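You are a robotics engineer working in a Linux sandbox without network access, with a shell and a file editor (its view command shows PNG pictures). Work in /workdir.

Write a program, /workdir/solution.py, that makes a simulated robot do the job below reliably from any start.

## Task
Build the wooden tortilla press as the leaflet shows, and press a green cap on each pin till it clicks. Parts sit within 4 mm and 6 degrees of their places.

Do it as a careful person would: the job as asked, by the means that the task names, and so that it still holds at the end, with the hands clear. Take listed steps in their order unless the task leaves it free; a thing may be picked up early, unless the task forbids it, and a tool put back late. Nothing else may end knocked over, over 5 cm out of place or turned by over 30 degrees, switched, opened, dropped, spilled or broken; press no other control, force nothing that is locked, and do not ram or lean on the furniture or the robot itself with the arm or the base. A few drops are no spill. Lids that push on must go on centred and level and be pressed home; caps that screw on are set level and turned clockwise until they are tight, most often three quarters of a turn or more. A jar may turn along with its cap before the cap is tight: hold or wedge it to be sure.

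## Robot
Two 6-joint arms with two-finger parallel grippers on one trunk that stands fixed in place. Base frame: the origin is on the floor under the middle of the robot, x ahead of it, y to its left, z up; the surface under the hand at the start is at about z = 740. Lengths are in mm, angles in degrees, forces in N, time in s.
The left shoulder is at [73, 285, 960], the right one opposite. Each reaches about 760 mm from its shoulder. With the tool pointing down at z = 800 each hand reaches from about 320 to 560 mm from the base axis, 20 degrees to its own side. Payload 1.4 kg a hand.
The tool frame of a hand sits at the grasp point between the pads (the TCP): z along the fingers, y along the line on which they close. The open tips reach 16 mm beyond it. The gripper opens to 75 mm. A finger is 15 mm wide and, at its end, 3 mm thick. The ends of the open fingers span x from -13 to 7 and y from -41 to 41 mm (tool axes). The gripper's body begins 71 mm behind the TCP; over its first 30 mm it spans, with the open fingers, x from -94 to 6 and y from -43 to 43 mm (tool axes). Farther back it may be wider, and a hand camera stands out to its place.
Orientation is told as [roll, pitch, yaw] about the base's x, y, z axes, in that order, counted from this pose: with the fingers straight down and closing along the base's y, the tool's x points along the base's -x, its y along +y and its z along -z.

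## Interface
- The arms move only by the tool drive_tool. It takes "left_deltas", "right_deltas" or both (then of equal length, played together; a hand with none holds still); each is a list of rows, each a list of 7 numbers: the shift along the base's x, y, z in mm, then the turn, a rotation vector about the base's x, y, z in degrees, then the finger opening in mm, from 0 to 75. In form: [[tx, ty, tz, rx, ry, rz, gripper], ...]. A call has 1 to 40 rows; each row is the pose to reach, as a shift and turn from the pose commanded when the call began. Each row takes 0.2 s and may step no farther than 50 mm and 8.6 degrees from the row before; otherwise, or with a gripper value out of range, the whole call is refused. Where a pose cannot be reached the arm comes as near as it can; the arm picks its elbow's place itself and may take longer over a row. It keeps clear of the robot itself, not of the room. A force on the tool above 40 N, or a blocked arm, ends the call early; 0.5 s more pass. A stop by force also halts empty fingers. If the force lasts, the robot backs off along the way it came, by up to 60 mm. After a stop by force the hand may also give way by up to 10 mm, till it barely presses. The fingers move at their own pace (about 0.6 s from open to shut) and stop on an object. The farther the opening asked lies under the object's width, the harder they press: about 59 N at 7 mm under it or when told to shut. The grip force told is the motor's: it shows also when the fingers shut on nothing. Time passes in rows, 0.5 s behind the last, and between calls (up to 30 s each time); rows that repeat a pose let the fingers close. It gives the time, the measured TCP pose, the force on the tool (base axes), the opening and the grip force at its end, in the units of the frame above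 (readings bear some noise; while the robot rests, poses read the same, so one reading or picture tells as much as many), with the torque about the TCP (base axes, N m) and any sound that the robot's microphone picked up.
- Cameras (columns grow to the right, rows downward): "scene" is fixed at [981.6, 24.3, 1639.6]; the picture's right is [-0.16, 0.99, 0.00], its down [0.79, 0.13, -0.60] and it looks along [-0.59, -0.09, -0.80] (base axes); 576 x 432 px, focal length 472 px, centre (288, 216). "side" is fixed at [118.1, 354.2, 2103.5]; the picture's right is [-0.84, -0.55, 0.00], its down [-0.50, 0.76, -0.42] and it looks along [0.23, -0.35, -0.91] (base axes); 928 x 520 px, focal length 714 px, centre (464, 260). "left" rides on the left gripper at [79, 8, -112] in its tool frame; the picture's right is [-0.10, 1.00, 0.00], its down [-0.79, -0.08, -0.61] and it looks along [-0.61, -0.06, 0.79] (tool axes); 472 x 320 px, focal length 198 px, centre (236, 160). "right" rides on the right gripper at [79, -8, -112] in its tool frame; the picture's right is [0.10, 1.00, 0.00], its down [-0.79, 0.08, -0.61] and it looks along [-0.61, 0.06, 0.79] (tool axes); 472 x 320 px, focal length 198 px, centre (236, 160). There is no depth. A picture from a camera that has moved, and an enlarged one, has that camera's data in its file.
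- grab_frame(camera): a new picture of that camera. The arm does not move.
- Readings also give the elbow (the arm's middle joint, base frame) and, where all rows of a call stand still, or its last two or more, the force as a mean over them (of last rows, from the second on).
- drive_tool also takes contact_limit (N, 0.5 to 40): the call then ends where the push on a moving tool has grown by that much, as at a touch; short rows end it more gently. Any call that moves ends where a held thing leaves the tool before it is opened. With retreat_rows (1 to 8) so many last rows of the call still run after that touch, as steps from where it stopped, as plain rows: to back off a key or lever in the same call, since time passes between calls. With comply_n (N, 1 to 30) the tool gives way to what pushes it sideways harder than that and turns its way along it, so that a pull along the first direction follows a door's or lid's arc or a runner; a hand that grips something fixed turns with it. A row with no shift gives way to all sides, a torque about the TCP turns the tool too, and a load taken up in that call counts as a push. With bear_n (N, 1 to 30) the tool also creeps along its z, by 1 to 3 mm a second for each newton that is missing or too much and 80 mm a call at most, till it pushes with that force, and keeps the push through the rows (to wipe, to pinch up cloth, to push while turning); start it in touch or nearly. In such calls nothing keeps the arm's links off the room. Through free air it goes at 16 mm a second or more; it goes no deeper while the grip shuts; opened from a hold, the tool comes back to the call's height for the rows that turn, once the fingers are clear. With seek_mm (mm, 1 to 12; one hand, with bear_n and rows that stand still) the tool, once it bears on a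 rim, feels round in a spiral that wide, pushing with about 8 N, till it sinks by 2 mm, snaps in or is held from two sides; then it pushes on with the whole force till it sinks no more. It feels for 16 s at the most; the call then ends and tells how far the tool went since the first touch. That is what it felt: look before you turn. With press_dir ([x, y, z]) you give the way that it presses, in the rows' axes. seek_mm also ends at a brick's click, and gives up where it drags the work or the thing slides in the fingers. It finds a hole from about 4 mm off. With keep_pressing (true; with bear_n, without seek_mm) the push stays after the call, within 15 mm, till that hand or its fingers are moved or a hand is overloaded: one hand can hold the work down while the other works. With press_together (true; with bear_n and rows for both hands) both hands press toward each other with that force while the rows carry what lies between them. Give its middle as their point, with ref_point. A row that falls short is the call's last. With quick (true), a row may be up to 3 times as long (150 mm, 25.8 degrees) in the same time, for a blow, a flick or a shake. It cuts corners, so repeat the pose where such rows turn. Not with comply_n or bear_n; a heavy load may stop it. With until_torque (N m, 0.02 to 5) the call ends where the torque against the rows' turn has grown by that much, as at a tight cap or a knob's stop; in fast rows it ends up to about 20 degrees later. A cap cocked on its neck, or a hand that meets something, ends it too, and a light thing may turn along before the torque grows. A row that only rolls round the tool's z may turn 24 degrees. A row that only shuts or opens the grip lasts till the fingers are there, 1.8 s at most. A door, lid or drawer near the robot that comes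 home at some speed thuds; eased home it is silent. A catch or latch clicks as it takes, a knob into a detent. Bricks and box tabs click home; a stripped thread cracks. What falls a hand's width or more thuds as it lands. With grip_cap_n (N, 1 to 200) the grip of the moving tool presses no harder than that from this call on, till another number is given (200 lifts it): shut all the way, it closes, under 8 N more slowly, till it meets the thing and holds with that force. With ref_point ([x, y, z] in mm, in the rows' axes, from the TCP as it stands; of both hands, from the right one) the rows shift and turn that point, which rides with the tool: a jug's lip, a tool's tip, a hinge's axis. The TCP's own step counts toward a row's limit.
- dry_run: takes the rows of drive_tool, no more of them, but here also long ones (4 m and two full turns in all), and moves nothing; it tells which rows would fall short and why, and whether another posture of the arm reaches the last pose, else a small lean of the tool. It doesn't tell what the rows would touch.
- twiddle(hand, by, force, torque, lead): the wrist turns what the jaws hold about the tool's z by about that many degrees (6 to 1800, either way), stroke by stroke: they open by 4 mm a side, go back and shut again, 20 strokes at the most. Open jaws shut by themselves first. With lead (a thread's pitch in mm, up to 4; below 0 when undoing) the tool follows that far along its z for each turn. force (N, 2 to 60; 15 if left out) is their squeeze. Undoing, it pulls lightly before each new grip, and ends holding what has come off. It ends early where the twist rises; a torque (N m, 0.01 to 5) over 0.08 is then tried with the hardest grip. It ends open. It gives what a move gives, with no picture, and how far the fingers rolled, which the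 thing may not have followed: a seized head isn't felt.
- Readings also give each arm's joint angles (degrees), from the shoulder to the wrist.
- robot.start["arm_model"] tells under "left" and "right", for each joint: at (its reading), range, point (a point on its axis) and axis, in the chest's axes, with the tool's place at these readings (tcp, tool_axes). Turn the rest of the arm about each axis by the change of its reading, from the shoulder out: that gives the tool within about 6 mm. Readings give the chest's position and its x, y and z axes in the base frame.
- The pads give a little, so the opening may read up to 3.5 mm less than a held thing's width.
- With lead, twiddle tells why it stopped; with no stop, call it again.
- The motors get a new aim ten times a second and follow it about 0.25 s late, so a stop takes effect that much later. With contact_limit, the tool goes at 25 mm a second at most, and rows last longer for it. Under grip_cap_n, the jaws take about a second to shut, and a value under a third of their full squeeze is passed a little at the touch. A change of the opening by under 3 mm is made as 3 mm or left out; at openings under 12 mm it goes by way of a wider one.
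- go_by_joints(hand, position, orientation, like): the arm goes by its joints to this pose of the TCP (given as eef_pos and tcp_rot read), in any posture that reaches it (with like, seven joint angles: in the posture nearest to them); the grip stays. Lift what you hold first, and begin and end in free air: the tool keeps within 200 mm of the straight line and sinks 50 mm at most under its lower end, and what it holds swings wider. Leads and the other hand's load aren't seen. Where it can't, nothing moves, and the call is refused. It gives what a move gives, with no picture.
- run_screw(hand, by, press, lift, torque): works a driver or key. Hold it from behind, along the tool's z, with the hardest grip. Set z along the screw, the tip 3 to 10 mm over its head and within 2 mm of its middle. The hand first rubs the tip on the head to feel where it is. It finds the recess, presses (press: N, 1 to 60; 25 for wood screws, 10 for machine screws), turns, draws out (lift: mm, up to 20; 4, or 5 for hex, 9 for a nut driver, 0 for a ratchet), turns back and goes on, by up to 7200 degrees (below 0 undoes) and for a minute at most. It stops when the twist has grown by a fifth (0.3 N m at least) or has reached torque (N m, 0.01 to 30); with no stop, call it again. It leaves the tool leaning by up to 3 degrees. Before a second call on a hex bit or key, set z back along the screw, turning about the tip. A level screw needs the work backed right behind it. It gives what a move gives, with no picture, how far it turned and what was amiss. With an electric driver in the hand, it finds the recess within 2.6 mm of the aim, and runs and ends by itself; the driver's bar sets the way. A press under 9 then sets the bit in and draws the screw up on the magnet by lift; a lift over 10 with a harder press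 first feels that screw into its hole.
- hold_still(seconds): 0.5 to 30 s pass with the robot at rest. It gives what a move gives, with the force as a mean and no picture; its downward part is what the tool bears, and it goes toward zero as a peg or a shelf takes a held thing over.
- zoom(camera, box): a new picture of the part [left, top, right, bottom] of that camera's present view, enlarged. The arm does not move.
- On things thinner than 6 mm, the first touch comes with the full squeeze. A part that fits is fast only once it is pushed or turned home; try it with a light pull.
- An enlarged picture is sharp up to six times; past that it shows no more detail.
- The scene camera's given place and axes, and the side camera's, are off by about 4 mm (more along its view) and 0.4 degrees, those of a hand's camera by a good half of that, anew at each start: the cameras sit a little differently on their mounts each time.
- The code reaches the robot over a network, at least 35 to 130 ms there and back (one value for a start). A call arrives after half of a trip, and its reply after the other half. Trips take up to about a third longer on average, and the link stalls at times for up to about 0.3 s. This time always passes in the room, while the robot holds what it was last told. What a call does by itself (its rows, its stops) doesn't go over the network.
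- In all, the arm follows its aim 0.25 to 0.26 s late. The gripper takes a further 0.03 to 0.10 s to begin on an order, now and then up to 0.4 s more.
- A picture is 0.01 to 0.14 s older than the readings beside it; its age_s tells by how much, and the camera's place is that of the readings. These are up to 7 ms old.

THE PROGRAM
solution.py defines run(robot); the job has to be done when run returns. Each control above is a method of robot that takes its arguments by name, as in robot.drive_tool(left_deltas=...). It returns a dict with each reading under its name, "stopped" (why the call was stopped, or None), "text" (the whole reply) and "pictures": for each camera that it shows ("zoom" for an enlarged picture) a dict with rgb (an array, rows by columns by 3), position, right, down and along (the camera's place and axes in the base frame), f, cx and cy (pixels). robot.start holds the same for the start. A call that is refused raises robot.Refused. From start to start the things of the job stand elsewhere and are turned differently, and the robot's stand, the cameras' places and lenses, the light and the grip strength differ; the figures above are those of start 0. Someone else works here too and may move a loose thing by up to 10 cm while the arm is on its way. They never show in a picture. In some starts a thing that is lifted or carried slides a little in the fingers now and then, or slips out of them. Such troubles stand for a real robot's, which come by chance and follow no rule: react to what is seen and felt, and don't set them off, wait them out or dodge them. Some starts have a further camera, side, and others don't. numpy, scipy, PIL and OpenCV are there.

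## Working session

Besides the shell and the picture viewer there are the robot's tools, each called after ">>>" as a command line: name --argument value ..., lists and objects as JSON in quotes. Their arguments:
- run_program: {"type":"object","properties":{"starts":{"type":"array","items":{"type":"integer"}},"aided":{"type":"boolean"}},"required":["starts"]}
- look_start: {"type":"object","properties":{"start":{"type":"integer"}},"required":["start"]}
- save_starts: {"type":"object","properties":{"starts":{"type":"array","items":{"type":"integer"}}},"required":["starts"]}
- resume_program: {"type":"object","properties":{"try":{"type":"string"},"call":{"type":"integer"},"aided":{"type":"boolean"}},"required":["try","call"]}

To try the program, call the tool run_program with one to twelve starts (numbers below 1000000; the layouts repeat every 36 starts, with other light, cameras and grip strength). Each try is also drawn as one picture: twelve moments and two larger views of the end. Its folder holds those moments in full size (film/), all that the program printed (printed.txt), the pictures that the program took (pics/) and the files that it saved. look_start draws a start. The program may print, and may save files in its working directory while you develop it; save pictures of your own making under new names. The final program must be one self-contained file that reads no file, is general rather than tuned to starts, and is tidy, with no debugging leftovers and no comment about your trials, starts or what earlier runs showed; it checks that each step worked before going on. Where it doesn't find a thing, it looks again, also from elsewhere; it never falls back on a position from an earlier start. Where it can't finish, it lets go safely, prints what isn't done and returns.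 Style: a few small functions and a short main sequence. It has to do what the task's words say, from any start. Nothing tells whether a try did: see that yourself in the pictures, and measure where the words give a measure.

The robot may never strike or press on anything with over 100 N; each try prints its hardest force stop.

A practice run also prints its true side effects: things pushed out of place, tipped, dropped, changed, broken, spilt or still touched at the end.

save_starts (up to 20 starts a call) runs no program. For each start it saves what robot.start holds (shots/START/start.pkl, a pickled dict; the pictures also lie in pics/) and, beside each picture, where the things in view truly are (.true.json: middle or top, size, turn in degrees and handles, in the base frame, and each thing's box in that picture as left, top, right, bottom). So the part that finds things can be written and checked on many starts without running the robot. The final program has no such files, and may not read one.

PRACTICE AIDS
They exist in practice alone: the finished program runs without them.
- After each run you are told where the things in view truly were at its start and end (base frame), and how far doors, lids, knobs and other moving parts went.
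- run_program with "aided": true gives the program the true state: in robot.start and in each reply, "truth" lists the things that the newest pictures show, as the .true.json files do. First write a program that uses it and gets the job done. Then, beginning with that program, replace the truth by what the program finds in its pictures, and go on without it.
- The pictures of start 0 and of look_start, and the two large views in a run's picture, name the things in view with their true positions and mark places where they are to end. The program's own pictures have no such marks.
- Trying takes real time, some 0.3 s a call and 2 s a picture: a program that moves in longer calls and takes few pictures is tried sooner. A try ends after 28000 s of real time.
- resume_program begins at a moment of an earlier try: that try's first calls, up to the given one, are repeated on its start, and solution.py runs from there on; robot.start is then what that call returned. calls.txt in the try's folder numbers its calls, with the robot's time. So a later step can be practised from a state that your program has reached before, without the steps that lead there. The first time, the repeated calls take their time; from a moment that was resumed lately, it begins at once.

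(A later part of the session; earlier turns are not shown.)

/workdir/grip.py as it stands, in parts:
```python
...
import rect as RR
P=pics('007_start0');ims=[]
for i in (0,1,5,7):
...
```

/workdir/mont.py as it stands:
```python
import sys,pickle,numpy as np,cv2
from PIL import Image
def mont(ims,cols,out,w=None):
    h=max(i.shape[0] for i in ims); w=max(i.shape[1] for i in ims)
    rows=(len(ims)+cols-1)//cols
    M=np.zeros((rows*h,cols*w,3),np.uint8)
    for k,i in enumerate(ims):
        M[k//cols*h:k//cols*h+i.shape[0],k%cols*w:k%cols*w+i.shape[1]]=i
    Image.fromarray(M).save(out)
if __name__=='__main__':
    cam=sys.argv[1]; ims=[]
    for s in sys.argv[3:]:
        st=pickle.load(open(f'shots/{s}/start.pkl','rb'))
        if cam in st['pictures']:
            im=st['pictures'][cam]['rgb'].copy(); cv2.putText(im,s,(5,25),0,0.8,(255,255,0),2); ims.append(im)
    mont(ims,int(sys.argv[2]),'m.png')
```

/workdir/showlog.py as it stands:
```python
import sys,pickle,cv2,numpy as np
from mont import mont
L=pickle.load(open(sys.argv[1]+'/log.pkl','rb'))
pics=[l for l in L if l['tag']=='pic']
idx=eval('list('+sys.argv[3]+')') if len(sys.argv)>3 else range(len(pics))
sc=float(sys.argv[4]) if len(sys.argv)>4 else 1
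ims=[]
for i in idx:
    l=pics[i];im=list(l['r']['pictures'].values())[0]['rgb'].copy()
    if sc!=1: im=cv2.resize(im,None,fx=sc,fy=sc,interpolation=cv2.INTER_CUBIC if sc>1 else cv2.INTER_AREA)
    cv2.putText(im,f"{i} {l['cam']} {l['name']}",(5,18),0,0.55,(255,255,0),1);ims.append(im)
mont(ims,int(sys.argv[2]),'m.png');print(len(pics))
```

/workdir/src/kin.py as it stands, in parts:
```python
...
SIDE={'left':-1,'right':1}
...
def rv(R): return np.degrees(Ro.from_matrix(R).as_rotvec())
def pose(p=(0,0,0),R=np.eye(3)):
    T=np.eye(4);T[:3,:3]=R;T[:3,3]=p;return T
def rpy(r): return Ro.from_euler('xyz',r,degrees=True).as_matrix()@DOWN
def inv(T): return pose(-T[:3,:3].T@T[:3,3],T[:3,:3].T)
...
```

>>> run_program --starts '[0]'

```text
start 0: the program ran to its end; ended at 14 s after 20 calls; force stops 0; side effects: none; picture: runs/008_start0/film.png
truly, at the start (base frame, mm): short post middle [323.0, -274.0, 789.0], turned -169.0 degrees; short post middle [625.0, -337.0, 789.0], turned -86.0 degrees; tall post middle [381.0, -235.0, 802.0], turned -84.0 degrees; tall post middle [625.0, -265.0, 802.0], turned 90.0 degrees; press lid middle [545.0, 231.0, 775.0], turned 5.0 degrees; press lever middle [387.0, -24.0, 764.0], turned -90.0 degrees; hinge pin middle [485.0, -305.0, 762.0], turned -90.0 degrees; hinge pin middle [485.0, -375.0, 762.0], turned -90.0 degrees; pin cap middle [386.0, -305.0, 762.0], turned -90.0 degrees; pin cap middle [386.0, -375.0, 762.0], turned -90.0 degrees; tortilla press work board middle [477.0, -95.0, 753.0], turned -90.0 degrees; press bed middle [542.0, -95.0, 766.0], turned -90.0 degrees; folded teal t-shirt middle [463.0, -668.0, 771.0], turned -89.0 degrees; folded white t-shirt middle [461.0, -665.0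, 750.0], turned -91.0 degrees
truly, at the end (base frame, mm): short post middle [323.0, -274.0, 789.0], turned -169.0 degrees; short post middle [625.0, -337.0, 789.0], turned -86.0 degrees; tall post middle [381.0, -235.0, 802.0], turned -84.0 degrees; tall post middle [625.0, -265.0, 802.0], turned 90.0 degrees; press lid middle [545.0, 231.0, 775.0], turned 5.0 degrees; press lever middle [387.0, -24.0, 764.0], turned -90.0 degrees; hinge pin middle [485.0, -305.0, 762.0], turned -90.0 degrees; hinge pin middle [485.0, -375.0, 762.0], turned -90.0 degrees; pin cap middle [386.0, -305.0, 762.0], turned -90.0 degrees; pin cap middle [386.0, -375.0, 762.0], turned -90.0 degrees; folded teal t-shirt middle [463.0, -668.0, 771.0], turned -89.0 degrees; folded white t-shirt middle [461.0, -665.0, 750.0], turned -91.0 degrees
skip (420, 90, 950)
skip (440, 380, 950)
skip (480, 420, 880)
```

```bash
cd /workdir; python3 showlog.py runs/008_start0 3 "range(0,7)" 1.3; cp m.png m1.png; python3 showlog.py runs/008_start0 2 "[8,9,10,12,13,14]" 1
```

```text
15
15
```

View /workdir/m1.png

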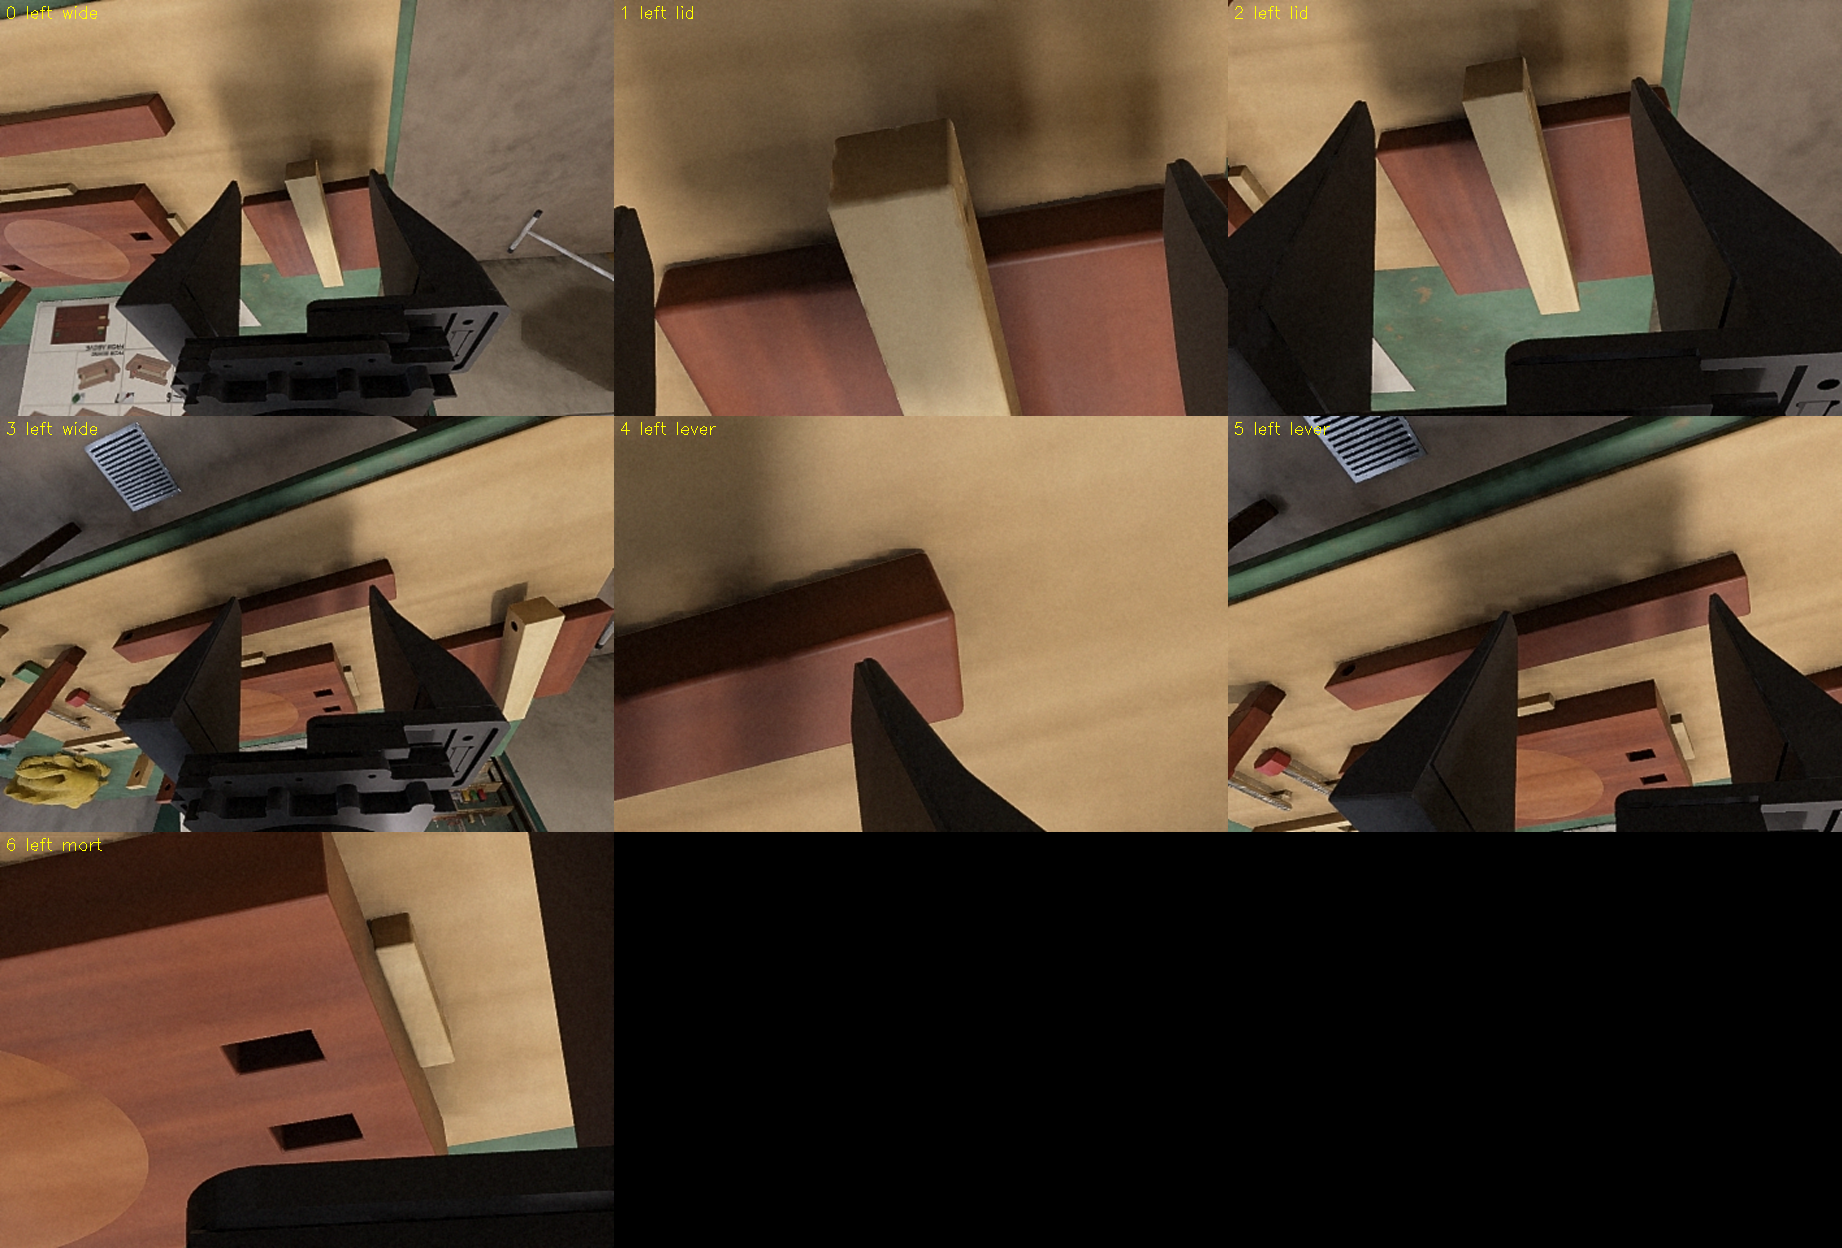

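View /workdir/m.png

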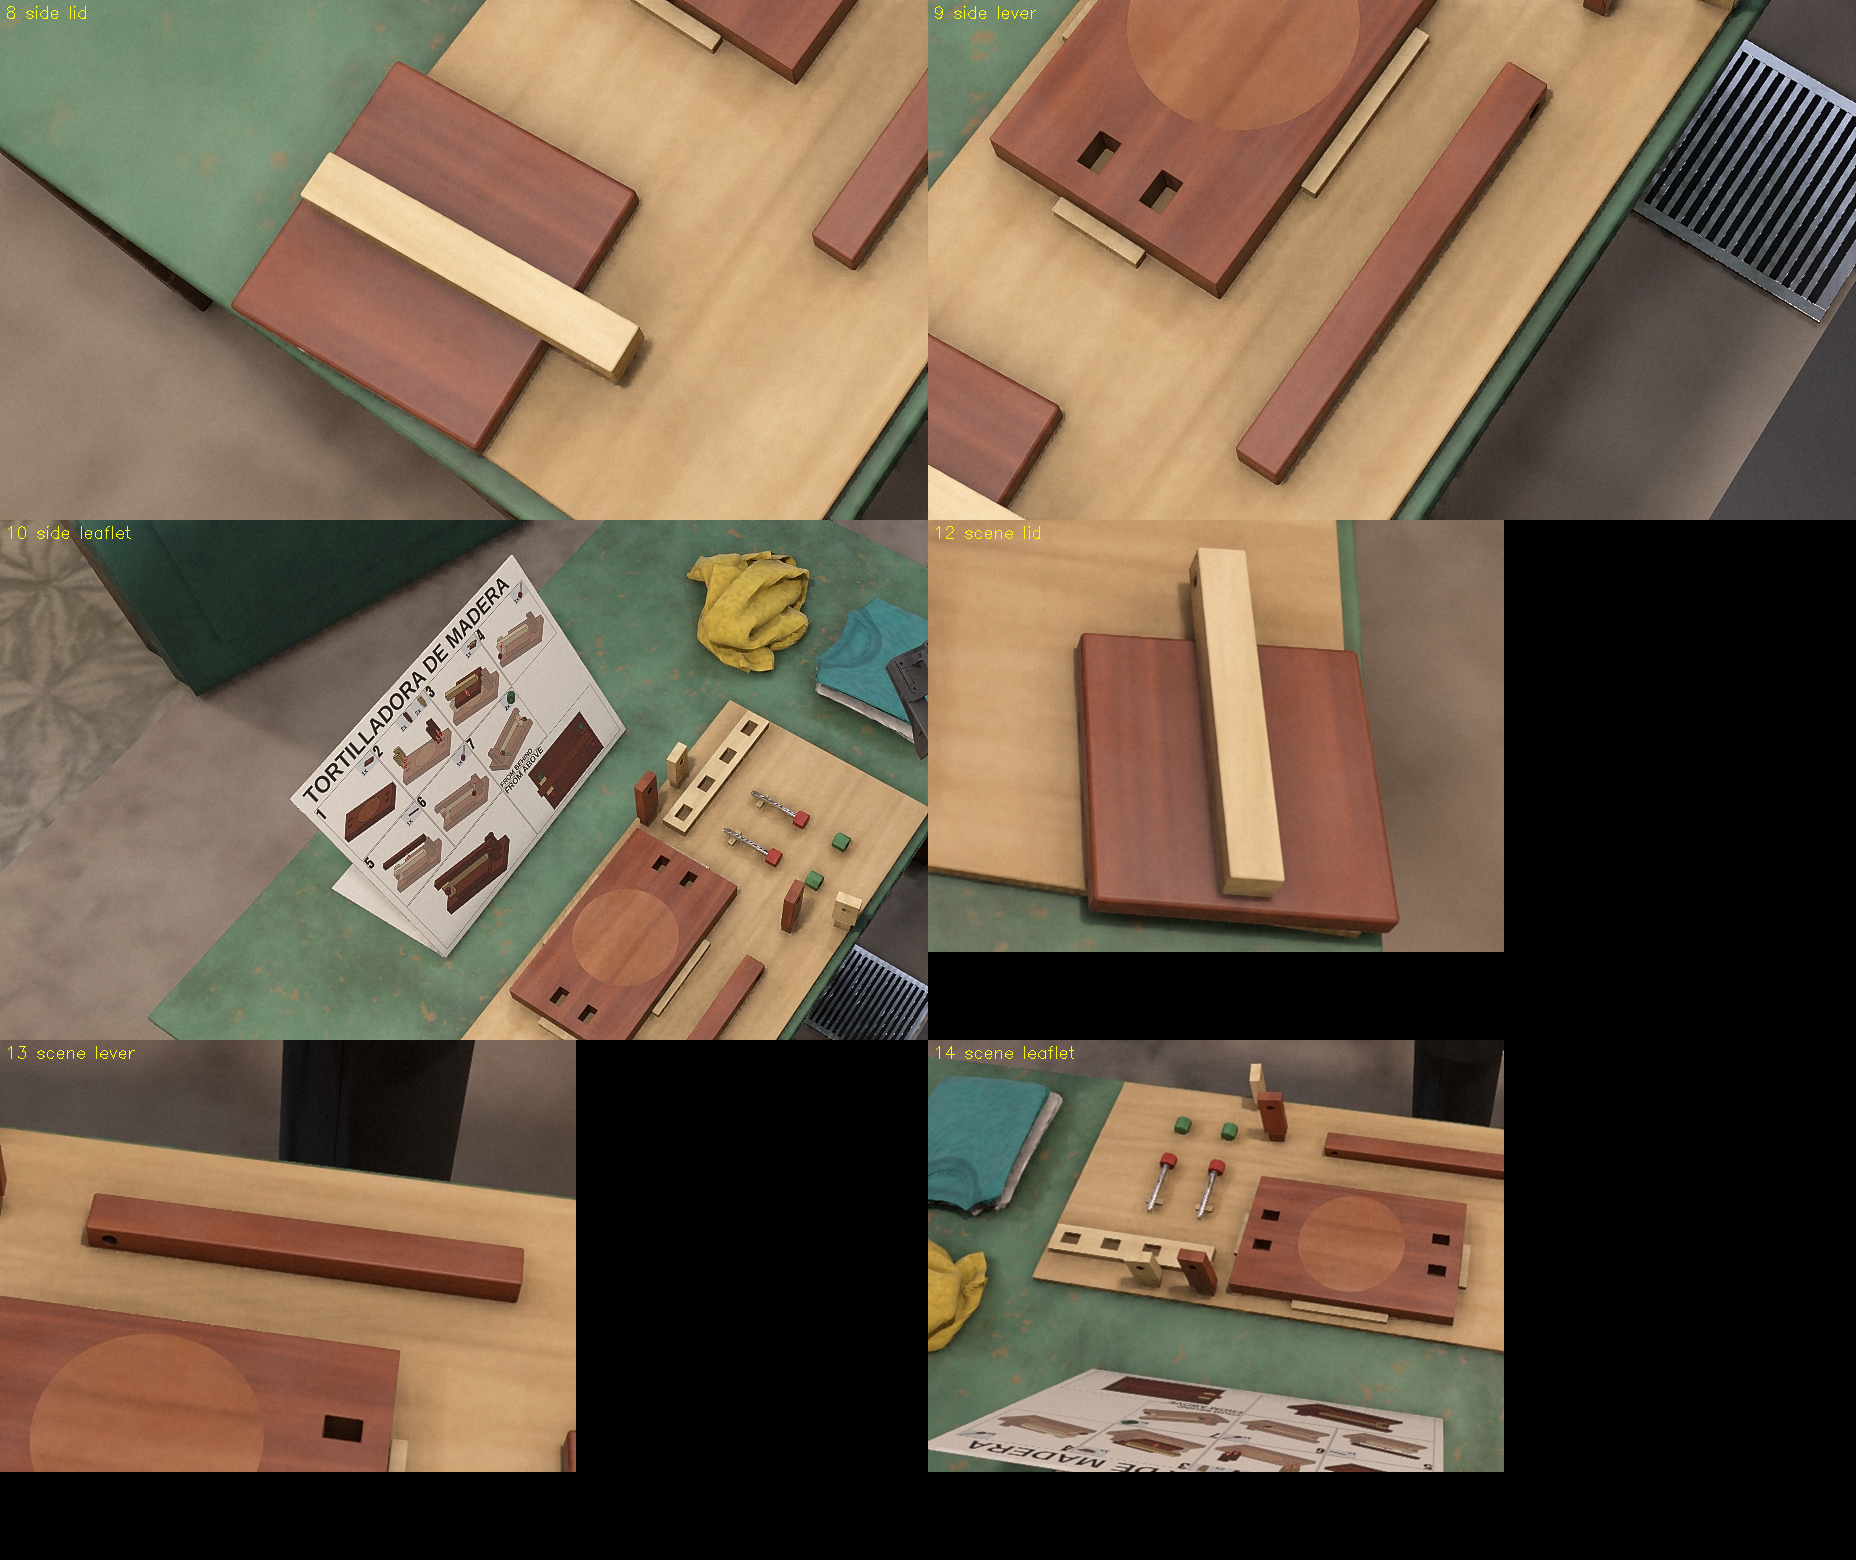

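```bash
cd /workdir; cat an3.py; cat an5.py; cat t2.py; python3 - <<'EOF'
import pickle,sys,numpy as np
sys.path.insert(0,'src')
from kin import *
np.set_printoptions(precision=2,suppress=True,linewidth=170)
L=pickle.load(open('runs/005_start0/log.pkl','rb'))
print(L[3]['r'].keys());print(L[3]['r']['text'])
st=pickle.load(open('shots/0/start.pkl','rb'));print(st.keys());print({k:v for k,v in st['pictures']['left'].items() if k!='rgb'})
for s in (0,1,2,3,4,5):
    st=pickle.load(open(f'shots/{s}/start.pkl','rb'));print(s,st['chest position'],st['chest axes'][0],st['left_joint angles'],st['right_joint angles'],[(k,v['f'],v['rgb'].shape) for k,v in st['pictures'].items()])
    for h in SIDE:
        p=st['pictures'][h];T=pose(p['position'],np.array([p['right'],p['down'],p['along']]).T);M=inv(pose(st[h+'_eef_pos'],rpy(st[h+'_tcp_rot'])))@T;print('   ',M[:3,3],rv(M[:3,:3]))
EOF
```

```text
from vis0 import *
from scipy.optimize import least_squares
MASS=[(1,(0,0,132),1.47),(2,(-50,0,120),0.98),(3,(0,0,55),0.47),(4,(0,0,5),0.4),(5,(0,0,80),0.7)]
def grav(h,q):
    F=frames(h,q);s=SIDE[h];ax=[F[0][:3,2]*s,F[1][:3,1],F[2][:3,1],F[3][:3,1],F[4][:3,0]*s,F[5][:3,2]*s];t=np.zeros(6)
    for i,c,m in MASS:
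        p=app(F[i],c)
        for j in range(i+1): t[j]+=np.cross(p-F[j][:3,3],(0,0,-9.81*m))@ax[j]/1000
    return t
def model(h,d,x,use):
    q=d['q']+x[:6]+(x[18:24]*d['g'] if 'g' in use else 0)+(x[24:30]*np.sign(d['e']) if 'b' in use else 0)+(x[30:36]*(d['q']-(30,20,90,45,90,0))/50 if 's' in use else 0)+(x[36:42]*np.tanh(d['g']/0.1) if 't' in use else 0)
    T=fk(h,q)@d['mount']
    if 'm' in use: T=T@pose(x[6:9],rot(x[9:12]))
    if 'B' in use: T=nudge(T,x[12:18],np.array([60,-300*SIDE[h],960]))
    return T
if __name__=='__main__':
  for s in (0,1,2,4):
    data,_=pickle.load(open(f'cal{s}.pkl','rb'))
    for h in SIDE:
        D=[d for d in data if d['h']==h and d['fit'][0]>0.72]
        for d in D: d['g']=grav(h,d['q']);d['e']=ik(h,d['cmd'])-d['q'];d['mount']=inv(fk(h,d['q']))@d['T0']
        m=D[0]['mount']
        for d in D: d['mount']=m
        for use in ['m','mg','mgB','mgb','mgs','mgt','mgbstB']:
            def raw(x): return np.array([np.r_[d['T'][:3,3]-(T:=model(h,d,x,use))[:3,3],rv(d['T'][:3,:3]@T[:3,:3].T)] for d in D])
            def f(x): return np.r_[(raw(x)/np.repeat([.7,.12],3)).ravel(),x/np.r_[[3]*6,[2.5]*3,[.3]*3,[2]*3,[.5]*3,[.5]*6,[.3]*6,[1]*6,[.5]*6]]
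            r=least_squares(f,np.zeros(42),loss='soft_l1',max_nfev=8);R=raw(r.x)
            print(s,h,use,'rms',R.std(0))
            if use=='mgbstB' : print('     ',r.x.reshape(-1,6).tolist().__repr__() if 0 else np.round(r.x.reshape(-1,6),2))
    if s==1: break
from vis0 import *
import rect as RR
BED=bedshape(D0);Tb=pose((542,-95,752));W=[(BED,Tb),(BOARD,Tb)]
P=pics('006_start0');P4=pics('004_start0');cams={}
for cam in('scene','side'):
    vs=[View(p) for p in P if p['cam']==cam];v=vs[0];coarse(v,W,W)
    r=fitcam(vs[:1],W,W,[.3,.25,.12],(6,.5))
    vs=vs[1:]+[View(p) for p in P4[:18] if p['cam']==cam]
    for w in vs: w.T=v.T.copy()
    r=fitcam(vs,W,W,[.12,.06,.03,.02,.02],(8,.5));print(cam,r[:2],vs[1].T[:3,3]-vs[1].T0[:3,3],rv(vs[1].T[:3,:3]@vs[1].T0[:3,:3].T));cams[cam]=vs[0].T
pickle.dump(cams,open('cams0.pkl','wb'))
def fix(p):
    T=cams[p['cam']];return dict(p,position=T[:3,3],right=T[:3,0],down=T[:3,1],along=T[:3,2])
Q=[fix(p) for p in P4[:18]];S=[fix(p) for p in P if p['cam']=='side'];C=[fix(p) for p in P if p['cam']=='scene']
B=(542,-95,766);Y=(0,1,0);X=(1,0,0)
ims=[RR.rect(S[1],B,Y,X,(-400,-130),(0,100),6),RR.rect(S[2],B,Y,X,(-100,170),(-100,0),6),RR.rect(C[2],B,Y,X,(-100,170),(0,100),6)]
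mont(ims,1,'m.png')
def run(robot):
    e=Ex(robot)
    try:
        sc=robot.start['pictures']['scene'];sd=robot.start['pictures']['side']
        P=np.array([520,100,1080.])
        e.move('left',pose((350,200,1020),rpy((0,-20,0))))
        v=P-sd['position'];v/=np.linalg.norm(v)
        z=np.array([1,-0.3,0]);z=z-v*(z@v);z/=np.linalg.norm(z)
        for nm,R in (('alongx',np.array([v,np.cross(z,v),z]).T),('alongy',np.array([np.cross(v,z),v,z]).T)):
            T=pose(P,R);print(nm,ik('left',T))
            for g in (75,20,0):
                e.move('left',T,grip=g,hold=5)
                C=app(e.meas('left'),(-20,0,-90))
                e.zoomat('side',sd,C,2.2,nm);e.zoomat('side',sd,app(e.meas('left'),(-20,0,-40)),5,nm)
                e.zoomat('scene',sc,C,1.3,nm)
                p=e.pic('left');e.pic('left',[236-59,160-55,236+59,160+25])
        # step response
        T=pose((480,100,900),rpy((0,-20,0)))
        e.move('left',T,grip=75,hold=3)
        for ax in range(3):
            for d in [1]*6+[-1]*12+[1]*6:
                T=T.copy();T[ax,3]+=d
                e.move('left',T,quiet=True);M=e.meas('left')
                print(ax,T[ax,3],np.round(M[:3,3]-T[:3,3],1),e.q('left'),e.last['left_force'],e.last['time'])
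    finally: e.save()
dict_keys(['stopped', 'text', '4.99 times; it has an f, cx and cy of its own', 'pictures'])
4.99 times; it has an f, cx and cy of its own
dict_keys(['stopped', 'text', 'time', 'left_eef_pos', 'left_tcp_rot', 'left_force', 'left_moment', 'left_width', 'left_finger_force', 'left_joint angles', 'left_elbow', 'right_eef_pos', 'right_tcp_rot', 'right_force', 'right_moment', 'right_width', 'right_finger_force', 'right_joint angles', 'right_elbow', 'chest position', 'chest axes', 'pictures', 'arm_model'])
{'position': array([ 191.5,   10.9, 1090.3]), 'right': array([ 0.11,  0.99, -0.  ]), 'down': array([ 0.78, -0.08,  0.62]), 'along': array([ 0.62, -0.07, -0.78]), 'f': 197.9, 'cx': 236.0, 'cy': 160.0, 'age_s': 0.106}
0 [0.0, -0.0, 960.2] [1.0, -0.0004, 0.0] [49.4, 27.1, 0.0, 71.2, 81.2, 90.1, 48.8] [-8.7, 11.3, 0.0, 93.2, 75.5, 89.6, -9.4] [('scene', 471.9, (432, 576, 3)), ('right', 197.9, (320, 472, 3)), ('left', 197.9, (320, 472, 3)), ('side', 714.3, (520, 928, 3))]
    [  80.02    7.32 -112.54] [-28.54 -31.33  91.73]
    [  80.01   -7.35 -110.89] [-30.68 -27.68  81.06]
1 [0.0, -0.1, 960.0] [1.0, -0.0004, 0.0] [46.0, 20.2, 0.0, 81.1, 78.1, 90.3, 45.3] [16.6, 13.9, 0.0, 90.0, 76.0, 89.5, 16.2] [('scene', 563.4, (432, 576, 3)), ('right', 197.9, (320, 472, 3)), ('left', 197.9, (320, 472, 3)), ('side', 618.3, (520, 928, 3))]
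    [  79.74    8.42 -112.16] [-28.41 -31.44  91.65]
    [  79.15   -7.48 -110.93] [-30.55 -27.76  80.96]
2 [-0.1, 0.0, 960.1] [1.0, -0.0004, 0.0] [48.0, 24.2, 0.0, 75.7, 79.8, 90.5, 47.2] [-15.9, 12.1, 0.0, 92.3, 75.6, 89.6, -16.8] [('scene', 593.5, (432, 576, 3)), ('right', 197.9, (320, 472, 3)), ('left', 197.9, (320, 472, 3)), ('side', 704.9, (520, 928, 3))]
    [  80.04    7.86 -112.23] [-28.39 -31.53  91.77]
    [  79.83   -7.4  -111.22] [-30.59 -27.81  81.13]
3 [0.1, 0.0, 960.1] [1.0, -0.0004, 0.0] [53.9, 36.5, 0.0, 56.2, 86.3, 90.1, 53.0] [-18.6, 2.0, 0.0, 97.4, 80.5, 90.6, -19.5] [('scene', 507.5, (432, 576, 3)), ('right', 197.9, (320, 472, 3)), ('left', 197.9, (320, 472, 3)), ('side', 714.3, (520, 928, 3))]
    [  79.3     7.93 -112.24] [-28.53 -31.34  91.81]
    [  78.8    -7.43 -110.89] [-30.6  -27.78  81.19]
4 [0.0, -0.0, 959.8] [1.0, 0.0, 0.0] [28.3, 10.4, 0.0, 94.3, 75.2, 89.3, 27.7] [-28.6, 5.5, 0.0, 100.9, 74.3, 90.7, -28.0] [('scene', 553.5, (432, 576, 3)), ('right', 197.9, (320, 472, 3)), ('left', 197.9, (320, 472, 3)), ('side', 601.3, (520, 928, 3))]
    [  79.69    8.39 -112.48] [-28.3  -31.46  91.75]
    [  79.2    -7.46 -111.33] [-30.4  -27.85  81.17]
5 [0.1, -0.0, 959.9] [1.0, -0.0004, 0.0] [43.7, 15.6, 0.0, 87.3, 76.6, 89.3, 43.0] [-45.2, 4.3, 0.0, 101.6, 74.3, 90.4, -44.5] [('scene', 491.0, (432, 576, 3)), ('right', 197.9, (320, 472, 3)), ('left', 197.9, (320, 472, 3)), ('side', 682.5, (520, 928, 3))]
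    [  79.72    7.23 -112.33] [-28.4  -31.37  91.64]
    [  79.99   -7.46 -111.13] [-30.5  -27.65  81.01]
```

```bash
mkdir -p /workdir/lib && cd /workdir && cat > lib/a_geometry.py <<'EOF'
"""Builds the wooden tortilla press: posts, lid, pin, lever, pin, caps.

The cameras match the edges of known shapes, which places the parts and calibrates the arms.
Lengths are in mm and angles in degrees; a pose is a 4x4 matrix in the base frame.
"""
import heapq
import itertools

import cv2
import numpy as np
from numpy.linalg import inv, norm
from scipy.linalg import block_diag
from scipy.spatial.transform import Rotation

X, Y, Z = np.eye(3)
RAD = np.pi / 180
RANDOM = np.random.default_rng(0)


class Setback(Exception):
    """A step did not work out."""


# ---------------------------------------------------------------- geometry

def pose(shift=(0, 0, 0), turn=(0, 0, 0)):
    """Pose(s) from shift(s) and rotation vector(s)."""
    shift, turn = np.broadcast_arrays(np.asarray(shift, float), np.asarray(turn, float))
    T = np.zeros(shift.shape[:-1] + (4, 4))
    T[..., :3, :3] = Rotation.from_rotvec(turn.reshape(-1, 3) * RAD).as_matrix().reshape(shift.shape + (3,))
    T[..., :3, 3], T[..., 3, 3] = shift, 1
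    return T


def spin(axis, angle):
    return pose(turn=np.multiply.outer(angle, axis))


def rotvec(T):
    R = T[..., :3, :3]
    return Rotation.from_matrix(R.reshape(-1, 3, 3)).as_rotvec().reshape(R.shape[:-1]) / RAD


def gap(A, B):
    """Shift and turn that lead from A to B, in A's axes."""
    D = inv(A) @ B
    return np.concatenate([D[..., :3, 3], rotvec(D)], -1)


def nudge(T, step):
    return T @ pose(step[..., :3], step[..., 3:])


def carry(T, points):
    """Points (n, 3) as placed by the pose(s) T."""
    return np.asarray(points, float) @ T[..., :3, :3].swapaxes(-1, -2) + T[..., None, :3, 3]


def unit(v):
    return v / np.maximum(norm(v, axis=-1, keepdims=True), 1e-9)


def spread(shift, turn):
    """Covariance of a pose from its deviations in shift and in turn."""
    return np.diag(np.r_[np.broadcast_to(shift, 3), np.broadcast_to(turn, 3)] ** 2.0)


def grid(*axes):
    return np.array(list(itertools.product(*axes)), float)


EOF
cat > lib/b_shapes.py <<'EOF'
# ---------------------------------------------------------------- shapes

class Shape:
    """Boxes that fill a thing, and points along the edges that a camera sees of it."""

    def __init__(self, boxes, edges=(), step=1.5):
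        self.boxes = np.array(boxes, float)
        self.edges = edges
        rows = [np.zeros((0, 13))]
        for number, (a, b, outward, radius, opening) in enumerate(edges):
            count = max(1, round(norm(b - a) / step))
            points = a + np.outer((np.arange(count) + .5) / count, b - a)
            rows.append(np.c_[points, np.tile(np.r_[unit(b - a), outward, radius, opening, number, 0], (count, 1))])
        rows = np.vstack(rows)
        self.points, self.along, self.outward = rows[:, :3], rows[:, 3:6], rows[:, 6:9]
        self.radius, self.opening, self.edge = rows[:, 9], rows[:, 10], rows[:, 11].astype(int)
        self.skin = np.unique(np.vstack([box_skin(*box) for box in self.boxes]), axis=0)


def box_skin(low, high, step=14):
    points = grid(*(np.linspace(a, b, int(np.ceil((b - a) / step)) + 1) for a, b in zip(low, high)))
    return points[((points == low) | (points == high)).any(1)]


def prism(outline, axis, low, high, radius=0.0, ends=(0, 1)):
    """Rounded edges of a convex outline (counter-clockwise about the axis) drawn out from low to high."""
    up = np.eye(3)[axis]
    corners = np.roll(np.c_[np.zeros(len(outline)), outline], axis, 1)
    normals = unit(np.cross(np.roll(corners, -1, 0) - corners, up))
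    lines = [(c + low * up, c + high * up, m, n) for c, m, n in zip(corners, normals, np.roll(normals, 1, 0))]
    for end in ends:
        rim = corners + (low, high)[end] * up
        lines += [(a, b, n, (2 * end - 1) * up) for a, b, n in zip(rim, np.roll(rim, -1, 0), normals)]
    edges = []
    for a, b, m, n in lines:
        inset, trim = radius * (m + n) / (1 + m @ n), radius * unit(b - a)
        edges.append((a - inset + trim, b - inset - trim, unit(m + n), radius, norm(m - n) / 2))
    return edges


def rectangle(low, high):
    return np.array([low[:2], (high[0], low[1]), high[:2], (low[0], high[1])], float)


def block(low, high, radius=0.0, ends=(0, 1)):
    return prism(rectangle(low, high), 2, low[2], high[2], radius, ends)


def polygon(radius, sides):
    angles = (np.arange(sides) + .5) * 2 * np.pi / sides
    return radius * np.c_[np.cos(angles), np.sin(angles)]


def mark(outline, axis, centre):
    """A flat outline on a face: the rim of a hole, or a print."""
    corners = np.roll(np.c_[np.zeros(len(outline)), outline], axis, 1) + centre
    return [(a, b, np.zeros(3), 0, 0) for a, b in zip(corners, np.roll(corners, -1, 0))]


def bore(half, y, z, radius=4.7):
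    return [edge for x in (-half, half) for edge in mark(polygon(radius, 12), 0, (x, y, z))]


def rod(start, end, radius):
    return [(start * X, end * X, np.zeros(3), side * radius, 0) for side in (-1, 1)]


EOF
cat > lib/c_vision.py <<'EOF'
# ---------------------------------------------------------------- measuring in pictures

class Body:
    """A thing or a camera with its pose and that pose's covariance; a held thing rides on a hand's camera."""

    def __init__(self, name, shape=None, local=None, cov=None):
        self.name, self.shape, self.local, self.cov, self.parent = name, shape, local, cov, None

    @property
    def T(self):
        return self.local if self.parent is None else self.parent.T @ self.local

    def attach(self, parent):
        T = self.T
        self.parent, self.local = parent, T if parent is None else inv(parent.T) @ T


class View:
    """A picture, with the camera that took it and the solids that hid things from it then."""

    def __init__(self, picture, camera, blockers=()):
        self.camera, self.blockers, self.rgb = camera, list(blockers), picture['rgb']
        self.f, self.centre = picture['f'], np.array([picture['cx'], picture['cy']])
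        self.size = np.array(self.rgb.shape[1::-1])
        self.image = cv2.GaussianBlur(self.rgb.astype(np.float32), (0, 0), 0.7)

    def project(self, points):
        local = (points - self.camera.T[:3, 3]) @ self.camera.T[:3, :3]
        depth = np.maximum(local[..., 2], 1)
        return self.f * local[..., :2] / depth[..., None] + self.centre, depth

    def holds(self, pixels, depth, border=5):
        return (pixels > border).all(-1) & (pixels < self.size - border).all(-1) & (depth > 20)


def first_hit(eye, points, bodies, shrink=0.0):
    """For each ray from the eye, at which share of the way to its point it first meets one of the bodies."""
    share = np.full(len(points), np.inf)
    for body in bodies:
        T = inv(body.T)
        start = carry(T, [eye])[0]
        slowness = 1 / (carry(T, points) - start + 1e-9).T
        boxes = body.shape.boxes + np.array([[shrink], [-shrink]]) - start
        a, b = boxes[:, 0, :, None] * slowness, boxes[:, 1, :, None] * slowness
        near, far = np.minimum(a, b).max(1), np.maximum(a, b).min(1)
        share = np.minimum(share, np.where((near < far) & (near > 0), near, np.inf).min(0))
    return share


def outline(view, body, chosen=slice(None)):
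    """Where the body's rounded edges show: world points, pixels, depths, normals in the picture, blur in mm."""
    shape, T, camera = body.shape, body.T, view.camera.T
    points = carry(T, shape.points[chosen])
    along, outward = shape.along[chosen] @ T[:3, :3].T, shape.outward[chosen] @ T[:3, :3].T
    across = np.cross(along, unit(points - camera[:3, 3]))
    slant = norm(across, axis=1)
    across = unit(across)
    facing = np.sum(outward * np.cross(along, across), 1)
    crease = facing > shape.opening[chosen] + 1e-6
    side = np.where(np.sum(across * outward, 1, keepdims=True) < 0, -across, across)
    points = points + np.where(crease[:, None], outward, side) * shape.radius[chosen, None]
    shows = (facing >= -shape.opening[chosen]) & (slant > 0.2)
    return points, *view.project(points), unit(across @ camera[:3, :2]), crease * shape.radius[chosen] / 2, shows


def visible_edges(view, body, solids, spacing=5):
    """Numbers of the body's edge points that the view shows, a few pixels apart."""
    points, pixels, depth, _, _, shows = outline(view, body)
    chosen = np.flatnonzero(shows & view.holds(pixels, depth))
    cell = (pixels[chosen] // spacing).astype(int) @ (1, 1000) + body.shape.edge[chosen] * 1000000
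    chosen = chosen[np.unique(cell, return_index=True)[1]]
    return chosen[first_hit(view.camera.T[:3, 3], points[chosen], solids + view.blockers, 0.7) > 1]


def edge_peaks(view, pixels, normals, reach, most=6):
    """Offsets and strengths of the clearest changes of colour across each expected edge."""
    offsets = np.arange(-reach - 1, reach + 1.1, 0.5)
    line = pixels[:, None] + offsets[:, None] * normals[:, None] - 0.5
    beside = (normals[:, ::-1] * (-1.5, 1.5))[:, None]
    colours = sum(cv2.remap(view.image, np.float32(line + k * beside), None, cv2.INTER_LINEAR,
                            borderMode=cv2.BORDER_REPLICATE) for k in (-1, 0, 1)) / 3
    change = (colours[:, 2:] - colours[:, :-2]) / (cv2.blur(colours, (13, 1))[:, 1:-1] + 12)
    grey = change.mean(-1)
    strength = np.sqrt(grey ** 2 + 3 * ((change - grey[..., None]) ** 2).sum(-1))
    before, here, after = strength[:, :-2], strength[:, 1:-1], strength[:, 2:]
    peak = np.where((here > before) & (here >= after) & (here > 0.025), here, 0)
    where = offsets[2:-2] + np.clip((before - after) / np.minimum(before - 2 * here + after, -1e-9), -2, 2) / 4
    best = np.argsort(-peak, 1)[:, :most]
    peak = np.take_along_axis(peak, best, 1)
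    return np.take_along_axis(where, best, 1), peak / (peak + 0.12)


def measure(view, body, solids, free, prior, doubt):
    """The body's edge points in a view: how they move with the free poses, and where edges lie near them."""
    chosen = visible_edges(view, body, solids)
    if not len(chosen):
        return None
    points, pixels, depth, normals, blur, _ = outline(view, body, chosen)
    pull = np.c_[normals, -np.sum((pixels - view.centre) * normals, 1) / view.f] * (view.f / depth)[:, None]
    pull = pull @ view.camera.T[:3, :3].T
    slopes = np.zeros((len(chosen), len(free), 6))
    for mover, sign in ((body, 1), (body.parent, 1), (view.camera, -1)):
        if mover in free:
            R, origin = mover.T[:3, :3], mover.T[:3, 3]
            slopes[:, free.index(mover)] += sign * np.c_[pull @ R, np.cross(points - origin, pull) @ R * RAD]
    slopes = slopes.reshape(len(chosen), -1)
    noise = np.hypot(0.6, (0.15 + blur) * view.f / depth)
    width = np.sqrt(np.sum(slopes @ prior * slopes, 1))
    offsets, strengths = edge_peaks(view, pixels, normals, int(np.clip(2.5 * np.median(np.hypot(noise, doubt * width)) + 1, 3, 40)))
    edge = body.shape.edge[chosen]
    weight = 1 / (1 + np.bincount(edge)[edge] / 6)
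    return slopes, offsets, strengths, noise, width, weight


def fit(views, bodies, free, solids=None, doubts=(1, 0.3, 0.05)):
    """Adjusts the free poses till the bodies' edges lie on those in the views.

    Returns, for each view and body, how well its edges agree with the picture (0 to 1) and how many there are.
    """
    prior, starts = block_diag(*[b.cov for b in free]), [b.local for b in free]
    state = np.zeros(len(prior))
    for doubt in doubts:
        found = {(v, b): m for v in views for b in bodies
                 if (m := measure(v, b, solids or bodies, free, prior, doubt))}
        if not found:
            return {}
        slopes, offsets, strengths, noise, width, weight = map(np.concatenate, zip(*found.values()))
        step = np.zeros(len(prior))
        for share in np.linspace(doubt, doubt * 0.3, 8):
            sigma = np.hypot(noise, share * width)
            votes = strengths * np.exp(-0.5 * ((offsets - (slopes @ step)[:, None]) / sigma[:, None]) ** 2)
            votes /= votes.sum(1, keepdims=True) + 0.08
            agreed = votes.sum(1)
            trust = weight / np.hypot(noise, share * width / 3) ** 2
            information = (slopes.T * (agreed * trust)) @ slopes + inv(prior)
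            step = np.linalg.solve(information, slopes.T @ (trust * (votes * offsets).sum(1)) - inv(prior) @ state)
        state += step
        for body, start, change in zip(free, starts, state.reshape(-1, 6)):
            body.local = nudge(start, change)
    for k, body in enumerate(free):
        body.cov = inv(information)[6 * k:6 * k + 6, 6 * k:6 * k + 6]
    parts = np.split(agreed, np.cumsum([len(m[0]) for m in found.values()])[:-1])
    return {key: (part.mean(), len(part)) for key, part in zip(found, parts)}


EOF
cat > dims.py <<'EOF'
import sys,pickle
for f in ('a_geometry','b_shapes','c_vision'): exec(open(f'lib/{f}.py').read())
from mont import mont
np.set_printoptions(precision=2,suppress=True,linewidth=170)
D=dict(bx=80,by=140,bz=28,br=.1,mx=21.8,my=112,ma=7.6,mb=11.6,cr=67.5,
 s1=80.5,s2=90.5,s3=60,s4=140.5,s5=150.5,s6=30,sh=10,sr=.3,
 o1=-230,o2=100,o3=400,orr=.3,
 r1=32,r2=68,r3=-390,r4=-175,rh=14,rx=50,ry=-200,rp=55,ra=7.8,rb=11.8,rr=.3,
 pt=7,pw=16,tw=11,tl=24,pr=.7,Hs=75,Ht=100,hs=16,ht=16,hr=4.7,
 lw=80,ll=80,lh=22,lr=1.5,b0=-80,b1=126,bw=14,bh=46,bb=.7,ly=112,lz=34,
 vl=138.5,vw=14,vh=12,vr=1.5,vy=-124.5,vz=0,
 ph=10,pl=14,phr=.7,sr_=4,cl=9.5,cw=10,crr=.7,cb=4.3)
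def shapes(d):
    g=type('o',(),d);S={}
    def solid(boxes,rs,extra=(),step=1.5,ends=None):
        return Shape(boxes,[e for i,(b,r) in enumerate(zip(boxes,rs)) for e in block(*b,r,(0,1) if ends is None else ends[i])]+list(extra),step)
    S['bed']=solid([((-g.bx,-g.by,0),(g.bx,g.by,g.bz))],[g.br],[e for x in(-1,1) for y in(-1,1) for e in mark(rectangle((-g.ma,-g.mb),(g.ma,g.mb)),2,(x*g.mx,y*g.my,g.bz))]+mark(polygon(g.cr,48),2,(0,0,g.bz)))
    B=[((g.o1,-g.o3,-12),(g.o2,g.o3,0)),((g.r1,g.r3,0),(g.r2,g.r4,g.rh)),((g.s1,-g.s3,0),(g.s2,g.s3,g.sh)),((-g.s2,-g.s3,0),(-g.s1,g.s3,g.sh)),((-g.s6,g.s4,0),(g.s6,g.s5,g.sh)),((-g.s6,-g.s5,0),(g.s6,-g.s4,g.sh))]
    S['board']=solid(B,[g.orr,g.rr]+[g.sr]*4,[e for k in range(4) for e in mark(rectangle((-g.ra,-g.rb),(g.ra,g.rb)),2,(g.rx,g.ry-k*g.rp,g.rh))],3,[(0,1)]+[(1,)]*5)
    for n,H,h in(('short',g.Hs,g.hs),('tall',g.Ht,g.ht)):
        z=-{'short':37.5,'tall':50}[n]
        S[n]=solid([((-g.pt,-g.pw,z+g.tl),(g.pt,g.pw,z+H))],[g.pr],bore(g.pt,0,z+H-h,g.hr))
        e=S[n].edges+block((-g.pt,-g.tw,z),(g.pt,g.tw,z+g.tl),g.pr,(0,))
        e=[x for x in e if not(abs(x[0][2]-x[1][2])<1e-6 and abs(x[0][2]-(z+g.tl))<3 and abs(x[0][1]-x[1][1])>10)]
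        S[n]=Shape([S[n].boxes[0],((-g.pt,-g.tw,z),(g.pt,g.tw,z+g.tl+2))],e)
    S['lid']=solid([((-g.lw,-g.ll,0),(g.lw,g.ll,g.lh)),((-g.bw,g.b0,g.lh),(g.bw,g.b1,g.bh))],[g.lr,g.bb],bore(g.bw,g.ly,g.lz,g.hr))
    S['lever']=solid([((-g.vw,-g.vl,-g.vh),(g.vw,g.vl,g.vh))],[g.vr],bore(g.vw,g.vy,g.vz,g.hr))
    k=1/np.cos(np.pi/8)
    S['pin']=Shape([((-44,-8,-8),(-44+g.pl,8,8)),((-30,-3,-3),(44,3,3))],prism(polygon(g.ph*k,8),0,-44,-44+g.pl,g.phr)+rod(-29,39,g.sr_),1)
    S['cap']=Shape([((-g.cl,-8,-8),(g.cl,8,8))],prism(polygon(g.cw*k,8),0,-g.cl,g.cl,g.crr)+mark(polygon(g.cb,12),0,(-g.cl,0,0)),1)
    return S
def pics(run):
    L=pickle.load(open(f'runs/{run}/log.pkl','rb'));out=[]
    for l in L:
        if l['tag']=='pic':
            p=list(l['r']['pictures'].values())[0];p['last']=l['last'];p['cam']=l['cam'];p['name']=l['name'];p['cmd']=l['cmd'];out.append(p)
    return out
def campose(p):
    T=pose(p['position']);T[:3,:3]=Rotation.from_matrix(np.array([p['right'],p['down'],p['along']]).T).as_matrix();return T
def draw(v,bodies,sc=1,solids=None):
    im=cv2.resize(v.rgb,None,fx=sc,fy=sc,interpolation=cv2.INTER_CUBIC)
    for b in bodies:
        k=visible_edges(v,b,solids or bodies);u=(outline(v,b,k)[1]*sc).astype(int);im[u[:,1],u[:,0]]=(0,255,255)
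    return im
EOF
python3 - <<'EOF'
from dims import *
for run in ('004_start0','007_start0','008_start0'):
    print(run,[(i,p['cam'],p['name'],round(p['f'])) for i,p in enumerate(pics(run))])
p=pics('008_start0')[0];print(repr(p['right'][0]),p['position'][0])
print(pickle.load(open('cams0.pkl','rb')))
d,_=pickle.load(open('cal0.pkl','rb'));print(len(d),d[0].keys())
EOF
```

```text
004_start0 [(0, 'scene', 'mortR', 2831), (1, 'side', 'mortR', 4270), (2, 'scene', 'mortL', 2831), (3, 'side', 'mortL', 4270), (4, 'scene', 'post1', 2831), (5, 'side', 'post1', 4270), (6, 'scene', 'post2', 2831), (7, 'side', 'post2', 4270), (8, 'scene', 'pins', 2831), (9, 'side', 'pins', 4270), (10, 'scene', 'caps', 2831), (11, 'side', 'caps', 4270), (12, 'scene', 'lever', 2831), (13, 'side', 'lever', 4270), (14, 'scene', 'lid', 2831), (15, 'side', 'lid', 4277), (16, 'scene', 'rack', 2831), (17, 'side', 'rack', 4270), (18, 'right', '', 198), (19, 'right', '', 792), (20, 'right', '', 792), (21, 'right', '', 792), (22, 'right', '', 792), (23, 'right', '', 792), (24, 'right', '', 198), (25, 'right', '', 990), (26, 'right', '', 983), (27, 'right', '', 983), (28, 'scene', '', 1177), (29, 'side', '', 1786), (30, 'scene', '', 1178), (31, 'side', '', 1786), (32, 'scene', '', 944), (33, 'side', '', 1429), (34, 'left', '', 198), (35, 'left', '', 591), (36, 'left', '', 591)]
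007_start0 [(0, 'side', 'sideview', 1214), (1, 'side', 'sideview', 2857), (2, 'side', 'sideview', 1214), (3, 'side', 'sideview', 2857), (4, 'scene', 'sideview', 472), (5, 'scene', 'sideview', 1177), (6, 'scene', 'sideview', 472), (7, 'scene', 'sideview', 1177), (8, 'right', 'wide', 198), (9, 'right', 'cap', 1182), (10, 'right', 'cap', 1182), (11, 'right', 'pin', 792), (12, 'right', 'tall', 494), (13, 'right', 'wide', 198), (14, 'right', 'short', 792), (15, 'right', 'tall', 792), (16, 'right', 'rack', 494), (17, 'right', 'rack', 494), (18, 'right', 'wide', 198), (19, 'right', 'lever', 792), (20, 'right', 'lever', 296), (21, 'right', 'tall', 595), (22, 'right', 'short', 592)]
008_start0 [(0, 'left', 'wide', 198), (1, 'left', 'lid', 792), (2, 'left', 'lid', 396), (3, 'left', 'wide', 198), (4, 'left', 'lever', 792), (5, 'left', 'lever', 297), (6, 'left', 'mort', 990), (7, 'side', 'wide', 714), (8, 'side', 'lid', 2492), (9, 'side', 'lever', 2493), (10, 'side', 'leaflet', 1143), (11, 'scene', 'wide', 472), (12, 'scene', 'lid', 1657), (13, 'scene', 'lever', 1657), (14, 'scene', 'leaflet', 755)]
np.float64(0.104) 299.7
{'scene': array([[  -0.16,    0.79,   -0.59,  982.12],
       [   0.99,    0.12,   -0.1 ,   27.13],
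       [  -0.01,   -0.6 ,   -0.8 , 1638.85],
       [   0.  ,    0.  ,    0.  ,    1.  ]]), 'side': array([[  -0.83,   -0.5 ,    0.25,  107.51],
       [  -0.56,    0.74,   -0.37,  376.48],
       [   0.  ,   -0.45,   -0.9 , 2055.5 ],
       [   0.  ,    0.  ,    0.  ,    1.  ]])}
52 dict_keys(['h', 'last', 'T', 'T0', 'mount', 'cov', 'fit', 'cmd', 'q'])
```

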